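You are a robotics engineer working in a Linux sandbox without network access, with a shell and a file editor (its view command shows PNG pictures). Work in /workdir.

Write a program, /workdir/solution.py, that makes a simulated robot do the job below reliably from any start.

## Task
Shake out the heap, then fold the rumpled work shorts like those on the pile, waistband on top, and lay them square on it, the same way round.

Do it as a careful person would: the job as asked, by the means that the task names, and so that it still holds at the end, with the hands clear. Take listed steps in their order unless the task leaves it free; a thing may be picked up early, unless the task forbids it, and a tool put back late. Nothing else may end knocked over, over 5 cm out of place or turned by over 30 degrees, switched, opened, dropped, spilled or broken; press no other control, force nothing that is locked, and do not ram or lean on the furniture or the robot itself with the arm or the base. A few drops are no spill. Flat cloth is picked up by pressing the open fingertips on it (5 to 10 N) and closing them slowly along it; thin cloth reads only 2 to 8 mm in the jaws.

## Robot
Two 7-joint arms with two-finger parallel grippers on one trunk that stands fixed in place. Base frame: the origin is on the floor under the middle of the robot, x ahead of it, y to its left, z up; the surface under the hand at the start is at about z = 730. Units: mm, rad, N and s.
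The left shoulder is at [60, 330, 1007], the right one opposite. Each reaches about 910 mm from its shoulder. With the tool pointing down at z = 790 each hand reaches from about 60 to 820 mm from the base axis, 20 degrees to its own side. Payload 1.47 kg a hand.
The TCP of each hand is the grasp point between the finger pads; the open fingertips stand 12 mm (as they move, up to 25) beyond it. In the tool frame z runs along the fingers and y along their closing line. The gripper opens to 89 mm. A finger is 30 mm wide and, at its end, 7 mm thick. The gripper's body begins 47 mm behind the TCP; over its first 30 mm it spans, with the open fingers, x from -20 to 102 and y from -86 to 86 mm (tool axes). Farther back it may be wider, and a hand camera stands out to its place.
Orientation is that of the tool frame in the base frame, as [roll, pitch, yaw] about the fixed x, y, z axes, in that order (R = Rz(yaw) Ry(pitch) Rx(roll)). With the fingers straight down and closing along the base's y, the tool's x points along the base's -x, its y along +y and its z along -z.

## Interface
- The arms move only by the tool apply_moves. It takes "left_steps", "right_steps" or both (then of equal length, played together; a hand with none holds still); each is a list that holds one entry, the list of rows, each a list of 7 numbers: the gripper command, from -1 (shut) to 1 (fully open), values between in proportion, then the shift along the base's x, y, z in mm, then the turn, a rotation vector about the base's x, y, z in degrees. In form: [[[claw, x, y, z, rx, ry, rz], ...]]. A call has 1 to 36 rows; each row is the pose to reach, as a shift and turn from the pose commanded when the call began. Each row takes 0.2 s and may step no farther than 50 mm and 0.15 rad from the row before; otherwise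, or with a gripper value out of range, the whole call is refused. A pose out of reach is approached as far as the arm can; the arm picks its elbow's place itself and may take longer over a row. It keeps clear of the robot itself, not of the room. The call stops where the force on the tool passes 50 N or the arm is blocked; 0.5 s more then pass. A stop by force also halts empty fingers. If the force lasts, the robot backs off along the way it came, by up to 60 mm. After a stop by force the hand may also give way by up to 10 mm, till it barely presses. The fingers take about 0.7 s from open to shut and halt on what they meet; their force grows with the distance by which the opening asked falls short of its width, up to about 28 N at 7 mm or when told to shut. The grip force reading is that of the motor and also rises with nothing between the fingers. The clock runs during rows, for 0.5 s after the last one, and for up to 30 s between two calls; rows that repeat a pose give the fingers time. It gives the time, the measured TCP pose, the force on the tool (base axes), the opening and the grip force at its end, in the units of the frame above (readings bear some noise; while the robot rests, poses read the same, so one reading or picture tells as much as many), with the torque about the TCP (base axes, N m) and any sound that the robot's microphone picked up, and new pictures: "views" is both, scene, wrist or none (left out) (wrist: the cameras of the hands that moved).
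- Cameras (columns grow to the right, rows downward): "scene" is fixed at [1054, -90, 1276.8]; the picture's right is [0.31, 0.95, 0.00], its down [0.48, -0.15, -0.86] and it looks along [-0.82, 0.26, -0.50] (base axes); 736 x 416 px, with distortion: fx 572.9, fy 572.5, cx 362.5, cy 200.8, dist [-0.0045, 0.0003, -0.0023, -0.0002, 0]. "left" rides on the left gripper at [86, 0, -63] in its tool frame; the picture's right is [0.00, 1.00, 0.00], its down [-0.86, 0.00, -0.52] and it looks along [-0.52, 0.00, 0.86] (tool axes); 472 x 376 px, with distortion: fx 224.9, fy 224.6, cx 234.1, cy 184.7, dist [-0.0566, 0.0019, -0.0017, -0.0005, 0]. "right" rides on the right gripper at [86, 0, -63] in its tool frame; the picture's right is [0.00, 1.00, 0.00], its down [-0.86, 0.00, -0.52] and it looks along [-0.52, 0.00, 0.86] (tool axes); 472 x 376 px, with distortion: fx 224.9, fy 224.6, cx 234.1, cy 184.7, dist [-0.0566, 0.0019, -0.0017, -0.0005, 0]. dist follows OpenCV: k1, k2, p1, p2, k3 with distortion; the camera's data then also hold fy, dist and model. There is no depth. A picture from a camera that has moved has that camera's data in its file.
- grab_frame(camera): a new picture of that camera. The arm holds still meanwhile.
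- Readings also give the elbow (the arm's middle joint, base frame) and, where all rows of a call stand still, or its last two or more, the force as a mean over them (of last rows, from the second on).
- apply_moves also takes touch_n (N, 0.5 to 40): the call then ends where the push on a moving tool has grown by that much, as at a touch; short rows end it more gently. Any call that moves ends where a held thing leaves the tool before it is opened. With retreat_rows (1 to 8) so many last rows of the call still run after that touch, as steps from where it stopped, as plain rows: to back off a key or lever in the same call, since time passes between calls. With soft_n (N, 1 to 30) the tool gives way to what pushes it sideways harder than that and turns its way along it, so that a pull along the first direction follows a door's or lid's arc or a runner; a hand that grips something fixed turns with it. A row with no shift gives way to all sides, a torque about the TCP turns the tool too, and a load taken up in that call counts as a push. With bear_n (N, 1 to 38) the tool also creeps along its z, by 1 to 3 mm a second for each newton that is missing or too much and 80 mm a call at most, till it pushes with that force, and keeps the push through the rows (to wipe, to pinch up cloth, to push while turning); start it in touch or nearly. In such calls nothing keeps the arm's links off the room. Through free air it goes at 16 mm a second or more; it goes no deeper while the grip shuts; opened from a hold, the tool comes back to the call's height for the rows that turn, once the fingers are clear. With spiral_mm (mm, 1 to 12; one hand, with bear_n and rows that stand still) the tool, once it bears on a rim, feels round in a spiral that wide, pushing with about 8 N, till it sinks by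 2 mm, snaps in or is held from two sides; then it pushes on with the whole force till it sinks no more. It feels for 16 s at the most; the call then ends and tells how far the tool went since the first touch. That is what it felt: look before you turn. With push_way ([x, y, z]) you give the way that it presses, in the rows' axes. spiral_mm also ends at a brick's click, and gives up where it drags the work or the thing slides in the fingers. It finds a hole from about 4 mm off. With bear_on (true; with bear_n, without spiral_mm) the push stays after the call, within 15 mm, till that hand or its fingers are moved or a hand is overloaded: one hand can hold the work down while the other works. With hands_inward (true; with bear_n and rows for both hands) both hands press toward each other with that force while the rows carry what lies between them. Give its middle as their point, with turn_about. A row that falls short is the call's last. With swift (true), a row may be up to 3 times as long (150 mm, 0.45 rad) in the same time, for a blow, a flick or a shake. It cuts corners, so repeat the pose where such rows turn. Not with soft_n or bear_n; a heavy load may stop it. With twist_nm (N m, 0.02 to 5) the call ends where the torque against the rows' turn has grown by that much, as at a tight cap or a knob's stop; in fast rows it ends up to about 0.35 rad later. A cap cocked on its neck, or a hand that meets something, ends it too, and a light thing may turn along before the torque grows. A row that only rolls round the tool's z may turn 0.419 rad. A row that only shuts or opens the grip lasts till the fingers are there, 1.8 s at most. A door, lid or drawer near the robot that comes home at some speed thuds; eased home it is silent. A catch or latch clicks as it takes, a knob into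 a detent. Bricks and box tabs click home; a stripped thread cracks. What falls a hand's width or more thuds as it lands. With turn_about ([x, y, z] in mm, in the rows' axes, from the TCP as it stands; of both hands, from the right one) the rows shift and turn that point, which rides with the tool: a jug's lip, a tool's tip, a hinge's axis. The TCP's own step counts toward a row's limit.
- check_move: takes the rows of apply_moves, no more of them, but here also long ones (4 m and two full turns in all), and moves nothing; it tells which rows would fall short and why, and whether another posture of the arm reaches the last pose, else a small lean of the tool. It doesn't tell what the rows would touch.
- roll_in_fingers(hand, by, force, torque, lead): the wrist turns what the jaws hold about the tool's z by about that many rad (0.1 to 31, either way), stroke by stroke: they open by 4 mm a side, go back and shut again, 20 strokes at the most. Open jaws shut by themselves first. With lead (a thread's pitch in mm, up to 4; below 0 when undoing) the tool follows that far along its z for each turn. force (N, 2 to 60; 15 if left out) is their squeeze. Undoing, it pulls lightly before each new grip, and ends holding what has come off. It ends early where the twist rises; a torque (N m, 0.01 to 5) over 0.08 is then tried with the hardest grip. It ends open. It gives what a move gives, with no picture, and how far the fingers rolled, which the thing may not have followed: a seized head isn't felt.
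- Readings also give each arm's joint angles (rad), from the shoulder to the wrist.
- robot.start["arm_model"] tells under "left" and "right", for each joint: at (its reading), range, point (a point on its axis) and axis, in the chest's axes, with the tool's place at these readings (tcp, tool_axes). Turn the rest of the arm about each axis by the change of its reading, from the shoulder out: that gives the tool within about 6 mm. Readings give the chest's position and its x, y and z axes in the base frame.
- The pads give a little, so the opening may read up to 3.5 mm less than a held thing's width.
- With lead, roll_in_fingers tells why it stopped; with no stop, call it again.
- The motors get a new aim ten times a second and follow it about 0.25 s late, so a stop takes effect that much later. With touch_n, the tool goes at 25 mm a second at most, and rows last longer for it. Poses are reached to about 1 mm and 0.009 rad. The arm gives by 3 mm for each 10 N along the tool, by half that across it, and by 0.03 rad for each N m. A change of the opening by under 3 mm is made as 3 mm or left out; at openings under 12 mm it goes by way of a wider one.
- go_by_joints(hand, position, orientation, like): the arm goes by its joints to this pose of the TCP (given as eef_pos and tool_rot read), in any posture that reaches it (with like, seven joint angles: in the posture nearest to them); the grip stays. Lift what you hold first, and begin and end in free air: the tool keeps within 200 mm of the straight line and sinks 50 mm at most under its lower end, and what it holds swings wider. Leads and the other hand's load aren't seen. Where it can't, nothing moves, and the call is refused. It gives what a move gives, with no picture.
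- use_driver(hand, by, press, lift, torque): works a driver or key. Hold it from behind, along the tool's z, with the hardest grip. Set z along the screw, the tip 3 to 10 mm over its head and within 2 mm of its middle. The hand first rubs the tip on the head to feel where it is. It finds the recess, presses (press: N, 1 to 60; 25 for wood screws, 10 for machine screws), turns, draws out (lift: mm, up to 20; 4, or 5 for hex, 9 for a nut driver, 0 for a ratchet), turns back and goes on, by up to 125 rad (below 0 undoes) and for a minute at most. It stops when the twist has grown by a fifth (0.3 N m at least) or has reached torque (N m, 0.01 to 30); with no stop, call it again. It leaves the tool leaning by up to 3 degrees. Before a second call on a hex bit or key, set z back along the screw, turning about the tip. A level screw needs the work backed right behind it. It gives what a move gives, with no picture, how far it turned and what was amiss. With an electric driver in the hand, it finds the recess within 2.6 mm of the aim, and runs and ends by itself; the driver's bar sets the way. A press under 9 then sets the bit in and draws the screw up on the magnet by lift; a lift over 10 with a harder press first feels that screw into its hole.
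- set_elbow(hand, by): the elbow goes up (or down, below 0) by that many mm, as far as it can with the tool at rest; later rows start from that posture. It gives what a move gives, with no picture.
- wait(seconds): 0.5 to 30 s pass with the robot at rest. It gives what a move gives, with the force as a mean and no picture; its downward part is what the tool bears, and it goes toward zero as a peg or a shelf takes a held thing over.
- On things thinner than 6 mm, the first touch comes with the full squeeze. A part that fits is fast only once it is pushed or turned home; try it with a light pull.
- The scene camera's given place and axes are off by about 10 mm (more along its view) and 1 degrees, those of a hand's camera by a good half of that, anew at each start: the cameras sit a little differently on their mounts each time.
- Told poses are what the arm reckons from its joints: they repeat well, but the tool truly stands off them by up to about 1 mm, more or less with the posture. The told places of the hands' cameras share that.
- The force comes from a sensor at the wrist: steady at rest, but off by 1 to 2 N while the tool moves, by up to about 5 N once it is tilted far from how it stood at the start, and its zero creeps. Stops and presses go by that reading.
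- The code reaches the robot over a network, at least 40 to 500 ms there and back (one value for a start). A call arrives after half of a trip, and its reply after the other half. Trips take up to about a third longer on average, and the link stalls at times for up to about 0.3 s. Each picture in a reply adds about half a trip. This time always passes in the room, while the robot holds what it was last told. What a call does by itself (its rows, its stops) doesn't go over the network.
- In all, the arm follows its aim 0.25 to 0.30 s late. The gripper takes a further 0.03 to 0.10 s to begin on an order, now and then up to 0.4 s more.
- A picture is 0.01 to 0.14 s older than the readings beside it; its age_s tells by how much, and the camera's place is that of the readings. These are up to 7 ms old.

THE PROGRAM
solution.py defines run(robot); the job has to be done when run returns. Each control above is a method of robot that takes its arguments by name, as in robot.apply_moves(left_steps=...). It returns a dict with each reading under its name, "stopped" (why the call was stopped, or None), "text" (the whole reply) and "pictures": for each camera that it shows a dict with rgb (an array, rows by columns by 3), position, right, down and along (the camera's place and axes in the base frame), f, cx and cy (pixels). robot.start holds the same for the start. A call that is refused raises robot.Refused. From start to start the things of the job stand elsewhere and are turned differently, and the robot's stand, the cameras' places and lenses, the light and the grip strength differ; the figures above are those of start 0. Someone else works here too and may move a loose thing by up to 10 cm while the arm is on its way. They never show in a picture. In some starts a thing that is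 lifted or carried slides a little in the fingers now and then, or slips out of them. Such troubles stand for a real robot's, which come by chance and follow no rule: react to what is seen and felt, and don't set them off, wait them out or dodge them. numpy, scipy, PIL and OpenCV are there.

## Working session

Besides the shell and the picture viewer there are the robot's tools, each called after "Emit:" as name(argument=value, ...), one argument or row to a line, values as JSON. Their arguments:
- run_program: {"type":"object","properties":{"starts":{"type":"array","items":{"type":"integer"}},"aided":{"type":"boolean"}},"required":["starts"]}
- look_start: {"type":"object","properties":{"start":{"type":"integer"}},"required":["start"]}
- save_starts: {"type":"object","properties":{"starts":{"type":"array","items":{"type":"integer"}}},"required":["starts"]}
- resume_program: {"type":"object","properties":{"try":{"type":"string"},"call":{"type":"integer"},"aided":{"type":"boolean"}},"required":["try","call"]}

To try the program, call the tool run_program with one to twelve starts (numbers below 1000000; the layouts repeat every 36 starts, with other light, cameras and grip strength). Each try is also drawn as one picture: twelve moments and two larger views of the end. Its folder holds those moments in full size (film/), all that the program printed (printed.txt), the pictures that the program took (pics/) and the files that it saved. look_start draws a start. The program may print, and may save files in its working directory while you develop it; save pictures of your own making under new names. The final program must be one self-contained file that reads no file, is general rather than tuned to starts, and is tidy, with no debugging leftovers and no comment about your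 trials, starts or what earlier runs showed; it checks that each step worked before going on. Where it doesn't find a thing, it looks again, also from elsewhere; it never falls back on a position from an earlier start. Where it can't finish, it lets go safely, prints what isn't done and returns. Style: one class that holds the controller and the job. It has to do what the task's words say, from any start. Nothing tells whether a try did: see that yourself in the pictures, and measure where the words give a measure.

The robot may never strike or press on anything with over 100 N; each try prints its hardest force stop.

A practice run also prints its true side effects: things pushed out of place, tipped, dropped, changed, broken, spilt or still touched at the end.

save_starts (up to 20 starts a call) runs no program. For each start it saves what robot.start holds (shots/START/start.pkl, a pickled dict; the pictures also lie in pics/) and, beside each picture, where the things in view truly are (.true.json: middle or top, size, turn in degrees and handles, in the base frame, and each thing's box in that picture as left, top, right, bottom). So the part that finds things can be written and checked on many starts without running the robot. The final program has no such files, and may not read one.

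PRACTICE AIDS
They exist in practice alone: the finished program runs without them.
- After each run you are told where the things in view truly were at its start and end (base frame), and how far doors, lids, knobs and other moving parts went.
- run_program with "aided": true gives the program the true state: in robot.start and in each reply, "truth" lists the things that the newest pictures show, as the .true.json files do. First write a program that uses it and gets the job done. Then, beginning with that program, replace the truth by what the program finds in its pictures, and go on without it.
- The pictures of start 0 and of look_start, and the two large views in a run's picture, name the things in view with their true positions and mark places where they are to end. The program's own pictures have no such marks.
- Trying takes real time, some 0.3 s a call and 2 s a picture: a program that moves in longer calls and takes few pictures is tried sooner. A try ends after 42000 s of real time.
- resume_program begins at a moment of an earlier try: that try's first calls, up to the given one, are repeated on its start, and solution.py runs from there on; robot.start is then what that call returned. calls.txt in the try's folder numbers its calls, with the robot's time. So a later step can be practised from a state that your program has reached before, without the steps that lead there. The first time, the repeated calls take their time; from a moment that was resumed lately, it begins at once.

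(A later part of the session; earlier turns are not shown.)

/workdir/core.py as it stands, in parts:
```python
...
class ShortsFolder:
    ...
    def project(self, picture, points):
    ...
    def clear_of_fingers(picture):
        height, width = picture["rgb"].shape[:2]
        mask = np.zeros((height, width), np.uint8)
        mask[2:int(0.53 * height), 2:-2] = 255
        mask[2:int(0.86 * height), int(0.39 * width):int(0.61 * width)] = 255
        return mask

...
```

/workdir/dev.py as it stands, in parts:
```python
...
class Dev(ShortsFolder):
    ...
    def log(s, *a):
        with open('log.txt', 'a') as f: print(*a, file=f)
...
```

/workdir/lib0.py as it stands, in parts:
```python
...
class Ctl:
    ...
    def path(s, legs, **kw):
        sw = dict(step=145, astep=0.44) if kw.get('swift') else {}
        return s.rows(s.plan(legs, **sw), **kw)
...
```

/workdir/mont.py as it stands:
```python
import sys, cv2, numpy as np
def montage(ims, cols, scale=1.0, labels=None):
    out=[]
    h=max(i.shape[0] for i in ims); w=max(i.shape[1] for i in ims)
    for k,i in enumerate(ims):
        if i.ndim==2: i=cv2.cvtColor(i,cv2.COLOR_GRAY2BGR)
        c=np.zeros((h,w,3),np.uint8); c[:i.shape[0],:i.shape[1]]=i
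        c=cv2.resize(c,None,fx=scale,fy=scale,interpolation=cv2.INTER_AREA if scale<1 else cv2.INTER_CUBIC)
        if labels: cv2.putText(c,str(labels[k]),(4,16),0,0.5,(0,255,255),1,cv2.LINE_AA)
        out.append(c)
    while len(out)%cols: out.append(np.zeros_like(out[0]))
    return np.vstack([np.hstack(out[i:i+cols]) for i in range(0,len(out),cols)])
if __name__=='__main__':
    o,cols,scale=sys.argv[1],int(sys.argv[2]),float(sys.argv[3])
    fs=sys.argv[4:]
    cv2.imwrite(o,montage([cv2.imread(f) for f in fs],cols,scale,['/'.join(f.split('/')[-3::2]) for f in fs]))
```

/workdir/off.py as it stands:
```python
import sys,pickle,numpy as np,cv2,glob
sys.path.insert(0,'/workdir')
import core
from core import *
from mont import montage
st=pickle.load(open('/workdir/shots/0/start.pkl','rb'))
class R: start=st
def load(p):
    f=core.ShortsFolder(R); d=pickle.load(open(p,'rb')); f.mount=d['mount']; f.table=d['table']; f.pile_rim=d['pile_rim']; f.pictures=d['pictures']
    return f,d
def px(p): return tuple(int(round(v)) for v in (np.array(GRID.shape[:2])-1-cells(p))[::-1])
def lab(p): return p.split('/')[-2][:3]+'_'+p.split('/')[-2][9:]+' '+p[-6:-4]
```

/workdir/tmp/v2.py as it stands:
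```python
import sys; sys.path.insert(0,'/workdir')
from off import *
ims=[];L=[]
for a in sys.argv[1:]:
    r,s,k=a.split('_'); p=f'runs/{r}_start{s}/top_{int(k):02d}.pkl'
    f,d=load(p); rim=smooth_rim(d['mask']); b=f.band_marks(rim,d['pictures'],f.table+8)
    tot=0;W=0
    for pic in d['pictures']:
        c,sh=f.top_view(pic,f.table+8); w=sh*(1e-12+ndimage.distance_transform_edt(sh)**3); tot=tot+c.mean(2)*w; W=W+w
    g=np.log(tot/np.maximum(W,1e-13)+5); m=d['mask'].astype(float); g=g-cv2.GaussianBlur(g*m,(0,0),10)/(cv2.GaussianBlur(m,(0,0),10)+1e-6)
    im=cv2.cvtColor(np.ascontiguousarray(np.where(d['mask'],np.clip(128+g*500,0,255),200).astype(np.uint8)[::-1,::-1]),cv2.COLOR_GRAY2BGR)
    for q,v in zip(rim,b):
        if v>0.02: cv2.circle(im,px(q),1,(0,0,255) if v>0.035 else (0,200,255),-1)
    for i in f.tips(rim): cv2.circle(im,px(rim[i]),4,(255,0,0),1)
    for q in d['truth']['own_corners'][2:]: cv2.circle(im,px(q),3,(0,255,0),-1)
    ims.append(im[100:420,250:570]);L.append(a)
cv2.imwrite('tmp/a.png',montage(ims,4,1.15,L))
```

View /workdir/tmp/a.png

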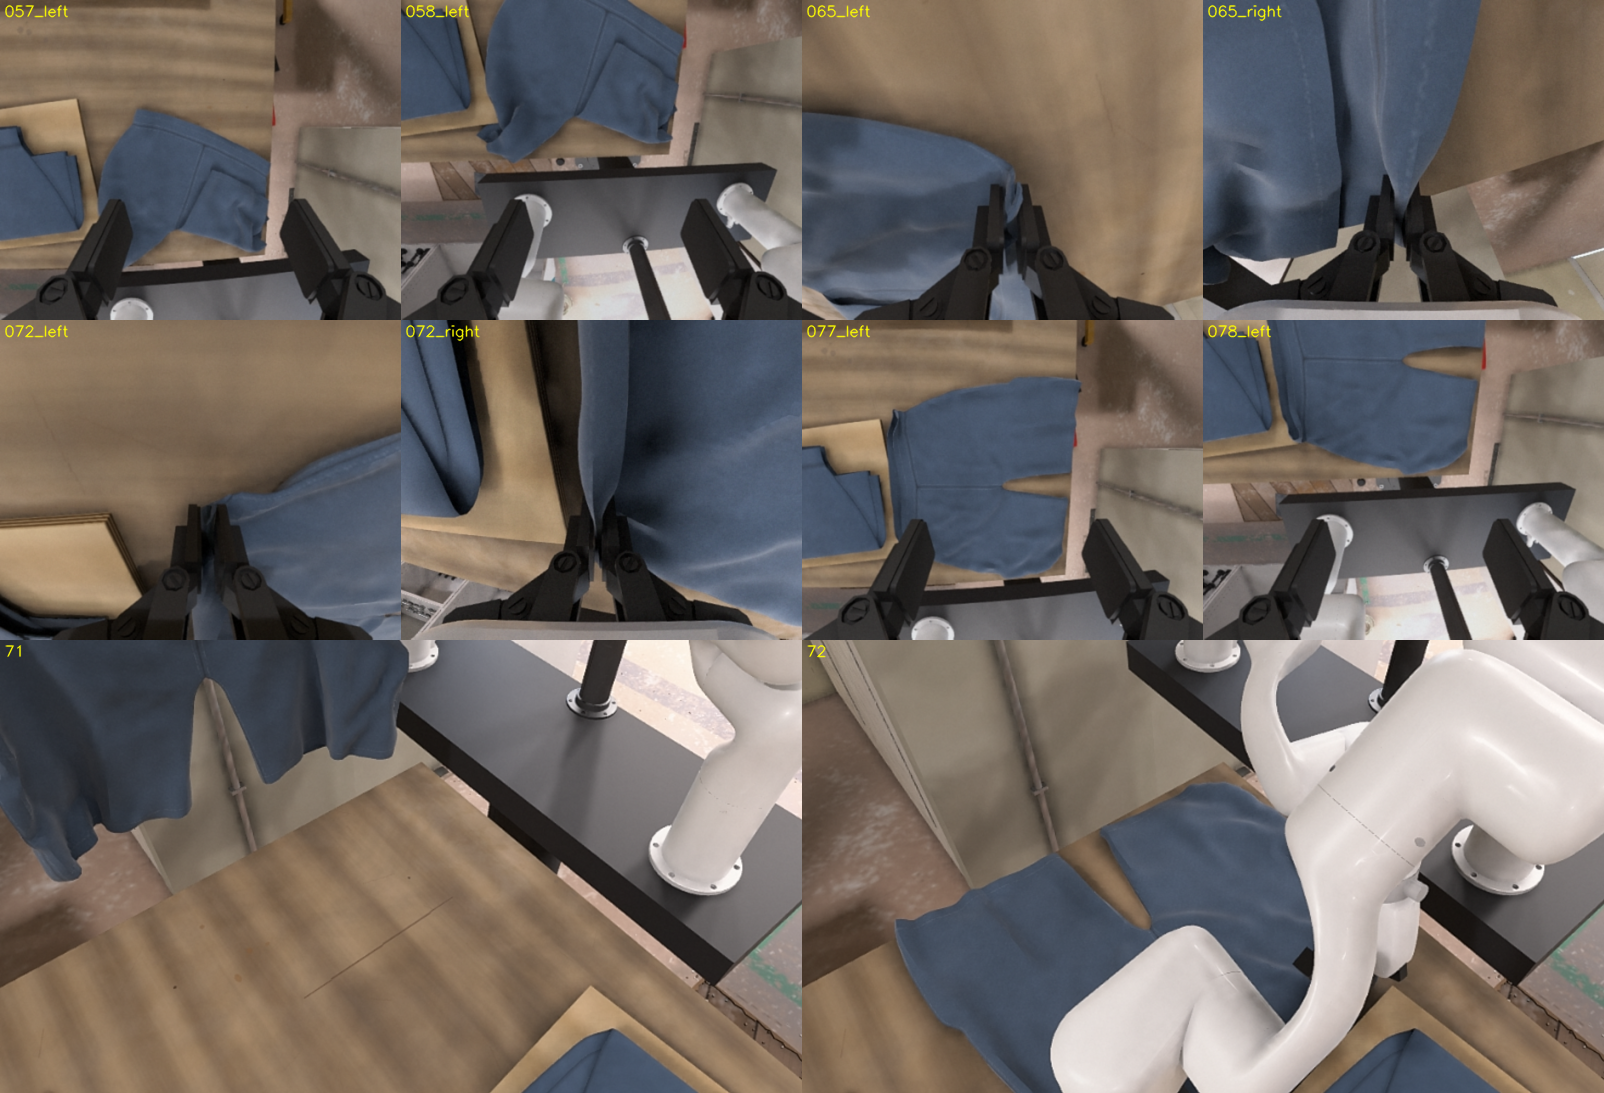

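```bash
cd /workdir && for s in 1 2 4 5 8; do echo start $s; grep -A8 "== waist True\|== half" runs/012_start$s/log.txt | grep -o "^== [a-z ]*\|w[0-9.]*/[0-9]*" | tr '\n' ' ' | sed 's/w88.[0-9]\/0//g; s/==/\n==/g'; echo; done; cut -c1-220 runs/013_start1/log.txt | tail -30
```

```text
start 1

== waist  w60.0/0 w60.0/0 w60.0/0 w60.0/0 w60.0/1 w60.0/0 w9.2/26 w9.2/26 w4.8/16 w3.2/26 w4.8/16 w3.2/26 w4.8/16 w3.2/26 w4.8/16 w2.7/26 
== half fold  w59.7/0 w60.0/0 w59.7/0 w60.0/0 w59.7/0 w60.0/0 w8.0/17 w6.8/12 w8.0/16 w4.4/26 w7.7/16 w4.4/26 w7.7/16 w4.4/26 w44.9/0 w44.4/0 
== half fit  
== half  w69.5/0 w69.5/0 w69.5/0 w10.4/25 w9.5/23 w9.5/22 w3.6/6 w3.2/6 
start 2

== waist  w59.2/0 w58.8/0 w59.2/0 w58.8/0 w59.2/0 w58.8/0 w6.5/8 w8.8/26 w5.1/5 w8.5/25 w5.1/4 w7.1/22 w5.1/4 w7.1/22 w5.1/4 w7.1/23 
== half fold  w60.5/0 w60.5/0 w60.5/0 w60.5/0 w60.5/0 w60.5/0 w8.2/28 w4.4/5 w7.5/27 w4.1/4 w7.5/27 w4.1/3 w7.5/27 w4.1/3 w44.5/0 w43.9/0 
== half fit  
== half  w69.7/0 w69.7/0 w69.7/0 w6.5/4 w2.0/28 w2.0/28 w1.7/28 w1.7/28 
start 4

== waist  w58.9/0 w59.5/0 w58.9/0 w59.5/0 w58.9/0 w60.0/2 w8.3/26 w7.7/27 w7.2/23 w7.2/26 w6.7/21 w6.7/25 w6.7/21 w6.7/25 w6.7/21 w6.7/24 
== half fold  w59.5/0 w60.5/0 w59.5/0 w60.5/0 w59.5/0 w60.5/0 w4.0/28 w7.7/16 w4.0/28 w7.2/15 w4.0/28 w4.8/28 w4.0/28 w4.8/28 w44.8/0 w44.8/0 
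== half fit  
== half  w70.4/0 w70.4/0 w70.4/0 w4.0/28 w3.5/28 w3.5/28 w3.5/28 w3.2/28 
start 5

== waist  w59.7/0 w59.7/0 w59.7/0 w59.7/0 w59.7/0 w59.7/0 w8.1/27 w7.5/11 w7.5/26 w6.4/6 w7.2/26 w4.3/28 w7.5/26 w4.3/28 w7.2/26 w4.3/28 
== half fold  w59.2/0 w60.0/0 w59.2/0 w60.0/0 w59.2/0 w60.0/0 w7.5/15 w4.3/28 w5.2/28 w4.3/28 w5.2/28 w4.3/28 w4.9/28 w4.3/28 w44.1/0 w44.4/0 
== half fit  
== half  w69.6/0 w69.6/0 w69.6/0 w0.0/22 w0.0/23 w44.1/0 
== real  
start 8

== waist  w59.2/0 w60.0/0 w59.2/0 w60.0/0 w59.5/1 w60.0/0 w4.3/28 w6.5/10 w4.3/28 w4.3/28 w4.3/28 w4.3/28 w4.3/28 w4.3/28 w4.3/28 w4.3/28 
== half fold  w59.5/0 w59.2/0 w59.5/0 w59.2/0 w59.5/1 w59.2/0 w7.6/26 w7.2/13 w7.2/25 w6.5/10 w7.2/24 w3.6/27 w7.2/25 w3.6/28 w43.9/0 w44.9/0 
== half fit  
== half  w70.3/0 w70.3/0 w71.5/2 w6.5/9 w4.8/28 w4.8/28 w4.8/28 w4.8/28 cut: runs/013_start1/log.txt: No such file or directory
```

```bash
cd /workdir
python3 tmp/v2.py 012_9_6 012_12_8 012_31_7 012_0_7 012_0_4 012_3_6 012_31_4 012_31_5 012_6_5 012_35_5 012_9_8 012_12_6
```

```text
(no output)
```

View /workdir/tmp/a.png

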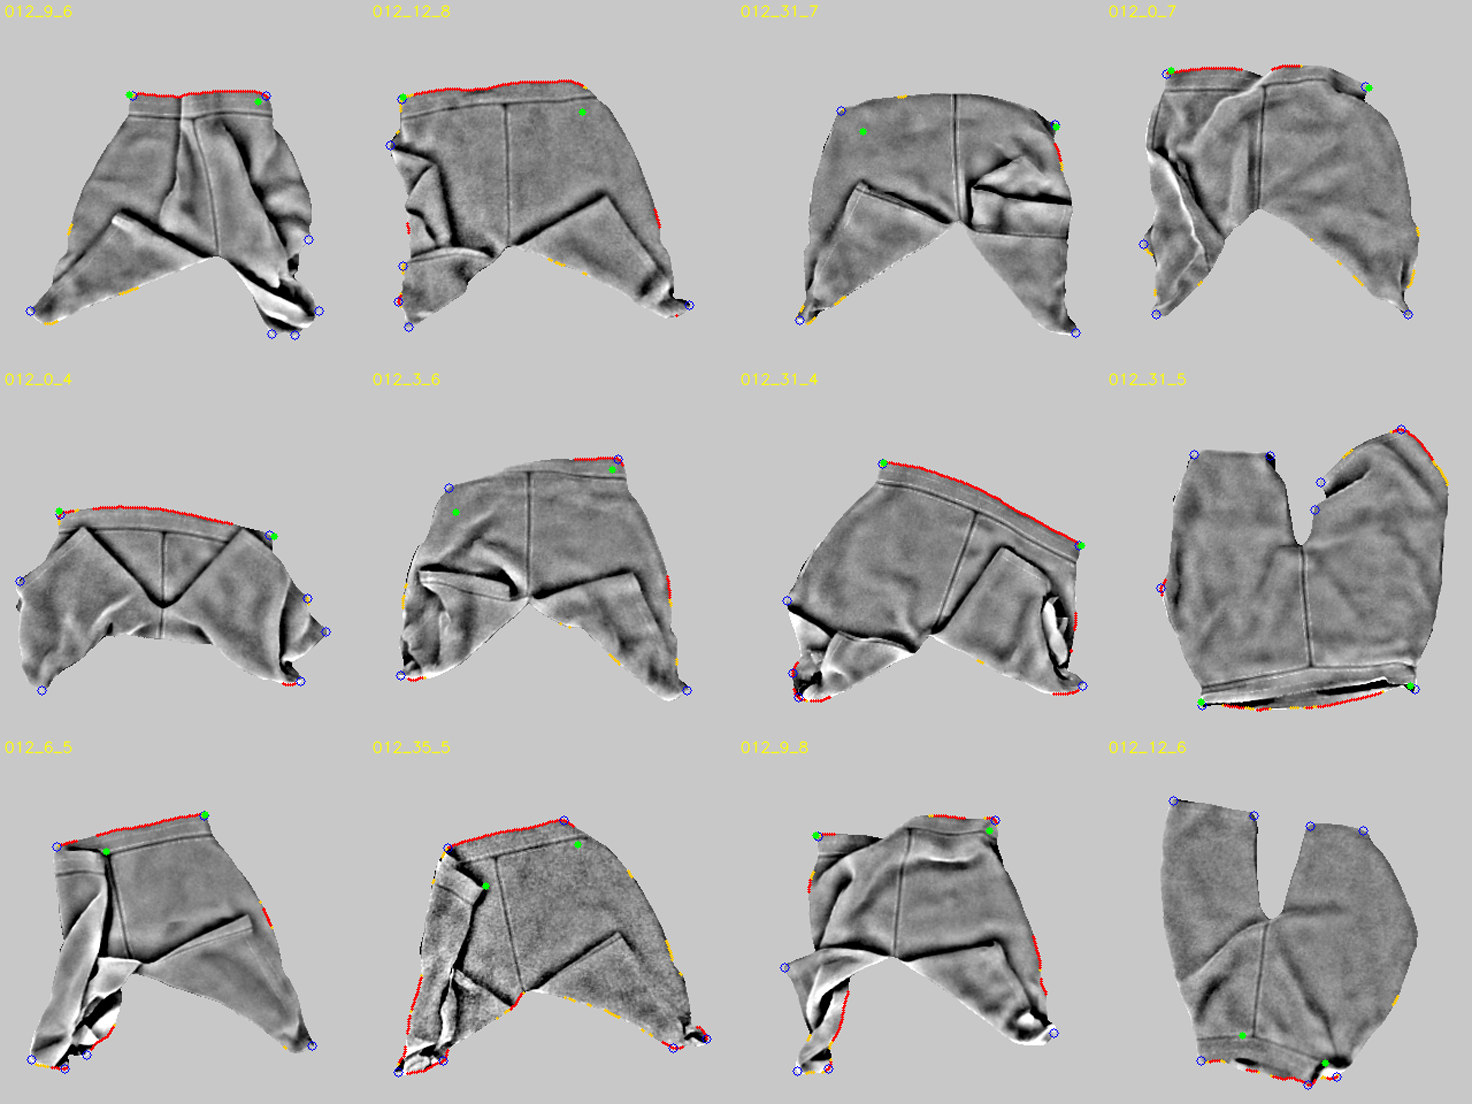

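```bash
cd /workdir && cat > tmp/e1.py <<'E'
import sys; sys.path.insert(0,'/workdir')
from off import *
import json
def edge(f,pictures):
    xs=np.arange(260,800,6.0); ys=np.arange(-140,-20,1.0); best=[]
    for slope in np.arange(-0.08,0.081,0.005):
        pts=np.stack(np.broadcast_arrays(xs[:,None],ys+slope*(xs[:,None]-500),f.table),-1)
        sc=[]
        for pic in pictures:
            u,v=f.project(pic,pts)
            c=np.log(cv2.remap(pic['rgb'].astype(np.float32),u,v,cv2.INTER_LINEAR)+8)
            sh=cv2.remap(f.clear_of_fingers(pic),u,v,cv2.INTER_NEAREST).all(1)
            g=np.linalg.norm(ndimage.gaussian_filter1d(c,1.5,axis=1,order=1),axis=2)
            if sh.sum()>20: sc.append(np.median(g[sh],0))
        s=np.min(sc,0); i=s.argmax(); far=abs(ys-ys[i])>10
        best.append((s[i],ys[i],slope,s[far].max()))
    return max(best)
for p in sorted(glob.glob('runs/012_*/top_0[25].pkl')):
    f,d=load(p); print(lab(p),np.round(edge(f,d['pictures']),3))
g=[]
for n in range(36):
    t={x['name'][:5]:x for x in json.load(open(glob.glob('shots/%d/**/*scene.true.json'%n,recursive=True)[0]))} if 0 else None
E
python3 tmp/e1.py; ls shots/3 shots/3/pics; python3 -c "
import json,glob
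d=json.load(open(glob.glob('/workdir/shots/3/pics/*scene*true.json')[0])); print(json.dumps(d)[:1500])"
```

```text
012_0 02 [ 1.11e-01 -7.70e+01  0.00e+00  6.00e-03]
012_0 05 [ 1.02e-01 -7.70e+01  0.00e+00  6.00e-03]
012_1 02 [ 1.18e-01 -7.70e+01 -1.00e-02  6.00e-03]
012_1 05 [ 1.19e-01 -7.70e+01 -1.00e-02  1.80e-02]
012_12 02 [ 1.11e-01 -7.50e+01 -5.00e-03  7.00e-03]
012_12 05 [ 1.0e-01 -7.6e+01  0.0e+00  8.0e-03]
012_2 02 [ 1.04e-01 -7.70e+01  0.00e+00  8.00e-03]
012_2 05 [ 5.4e-02 -7.9e+01  5.0e-03  9.0e-03]
012_3 02 [ 1.19e-01 -7.80e+01  0.00e+00  7.00e-03]
012_3 05 [ 1.15e-01 -7.80e+01  0.00e+00  7.00e-03]
012_31 02 [ 1.37e-01 -7.90e+01  0.00e+00  6.00e-03]
012_31 05 [ 1.7e-02 -9.4e+01 -6.0e-02  9.0e-03]
012_35 02 [ 1.29e-01 -7.80e+01 -5.00e-03  1.00e-02]
012_35 05 [ 1.22e-01 -7.80e+01  0.00e+00  1.30e-02]
012_4 02 [ 1.14e-01 -7.80e+01  0.00e+00  5.00e-03]
012_4 05 [ 1.16e-01 -7.70e+01 -5.00e-03  8.00e-03]
012_5 02 [ 1.04e-01 -7.70e+01  5.00e-03  9.00e-03]
012_5 05 [ 9.7e-02 -7.7e+01  0.0e+00  9.0e-03]
012_6 02 [ 1.26e-01 -7.90e+01  0.00e+00  6.00e-03]
012_6 05 [ 1.17e-01 -7.90e+01  0.00e+00  6.00e-03]
012_8 02 [ 9.9e-02 -7.6e+01  0.0e+00  5.0e-03]
012_8 05 [ 1.01e-01 -7.60e+01 -5.00e-03  6.00e-03]
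012_9 02 [ 1.16e-01 -7.70e+01 -5.00e-03  6.00e-03]
012_9 05 [ 1.23e-01 -7.80e+01  0.00e+00  6.00e-03]
shots/3:
pics
start.pkl

shots/3/pics:
000_left.json
000_left.png
000_left.true.json
000_right.json
000_right.png
000_right.true.json
000_scene.json
000_scene.png
000_scene.true.json
{"time_s": 0.0, "things": [{"name": "blue work shorts", "centre": [533.0, 217.0, 763.0], "corners": [[421.0, 347.0, 764.0], [480.0, 73.0, 740.0], [663.0, 164.0, 735.0], [654.0, 287.0, 741.0]], "top_z": 844.0, "own_corners": [[511.0, 264.0, 731.0], [502.0, 151.0, 731.0], [501.0, 158.0, 761.0], [476.0, 222.0, 732.0]], "lies_open": 0.2, "neck": [554.0, 130.0, 782.0], "box": [277, 230, 478, 410]}, {"name": "folded blue work shorts", "centre": [515.0, 604.0, 766.0], "size": [317.0, 278.0, 16.0], "yaw": -109.0, "tilt": 0, "foot_top_z": [758.0, 774.0], "box": [545, 238, 749, 419]}, {"name": "folded blue work shorts", "centre": [519.0, 617.0, 750.0], "size": [317.0, 278.0, 16.0], "yaw": -112.0, "tilt": 0, "foot_top_z": [739.0, 760.0], "box": [546, 320, 644, 419]}, {"name": "clothes board", "centre": [521.0, 607.0, 736.0], "size": [360.0, 360.0, 12.0], "yaw": -110.0, "tilt": 0, "foot_top_z": [730.0, 742.0], "box": [491, 224, 749, 419]}]}
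```

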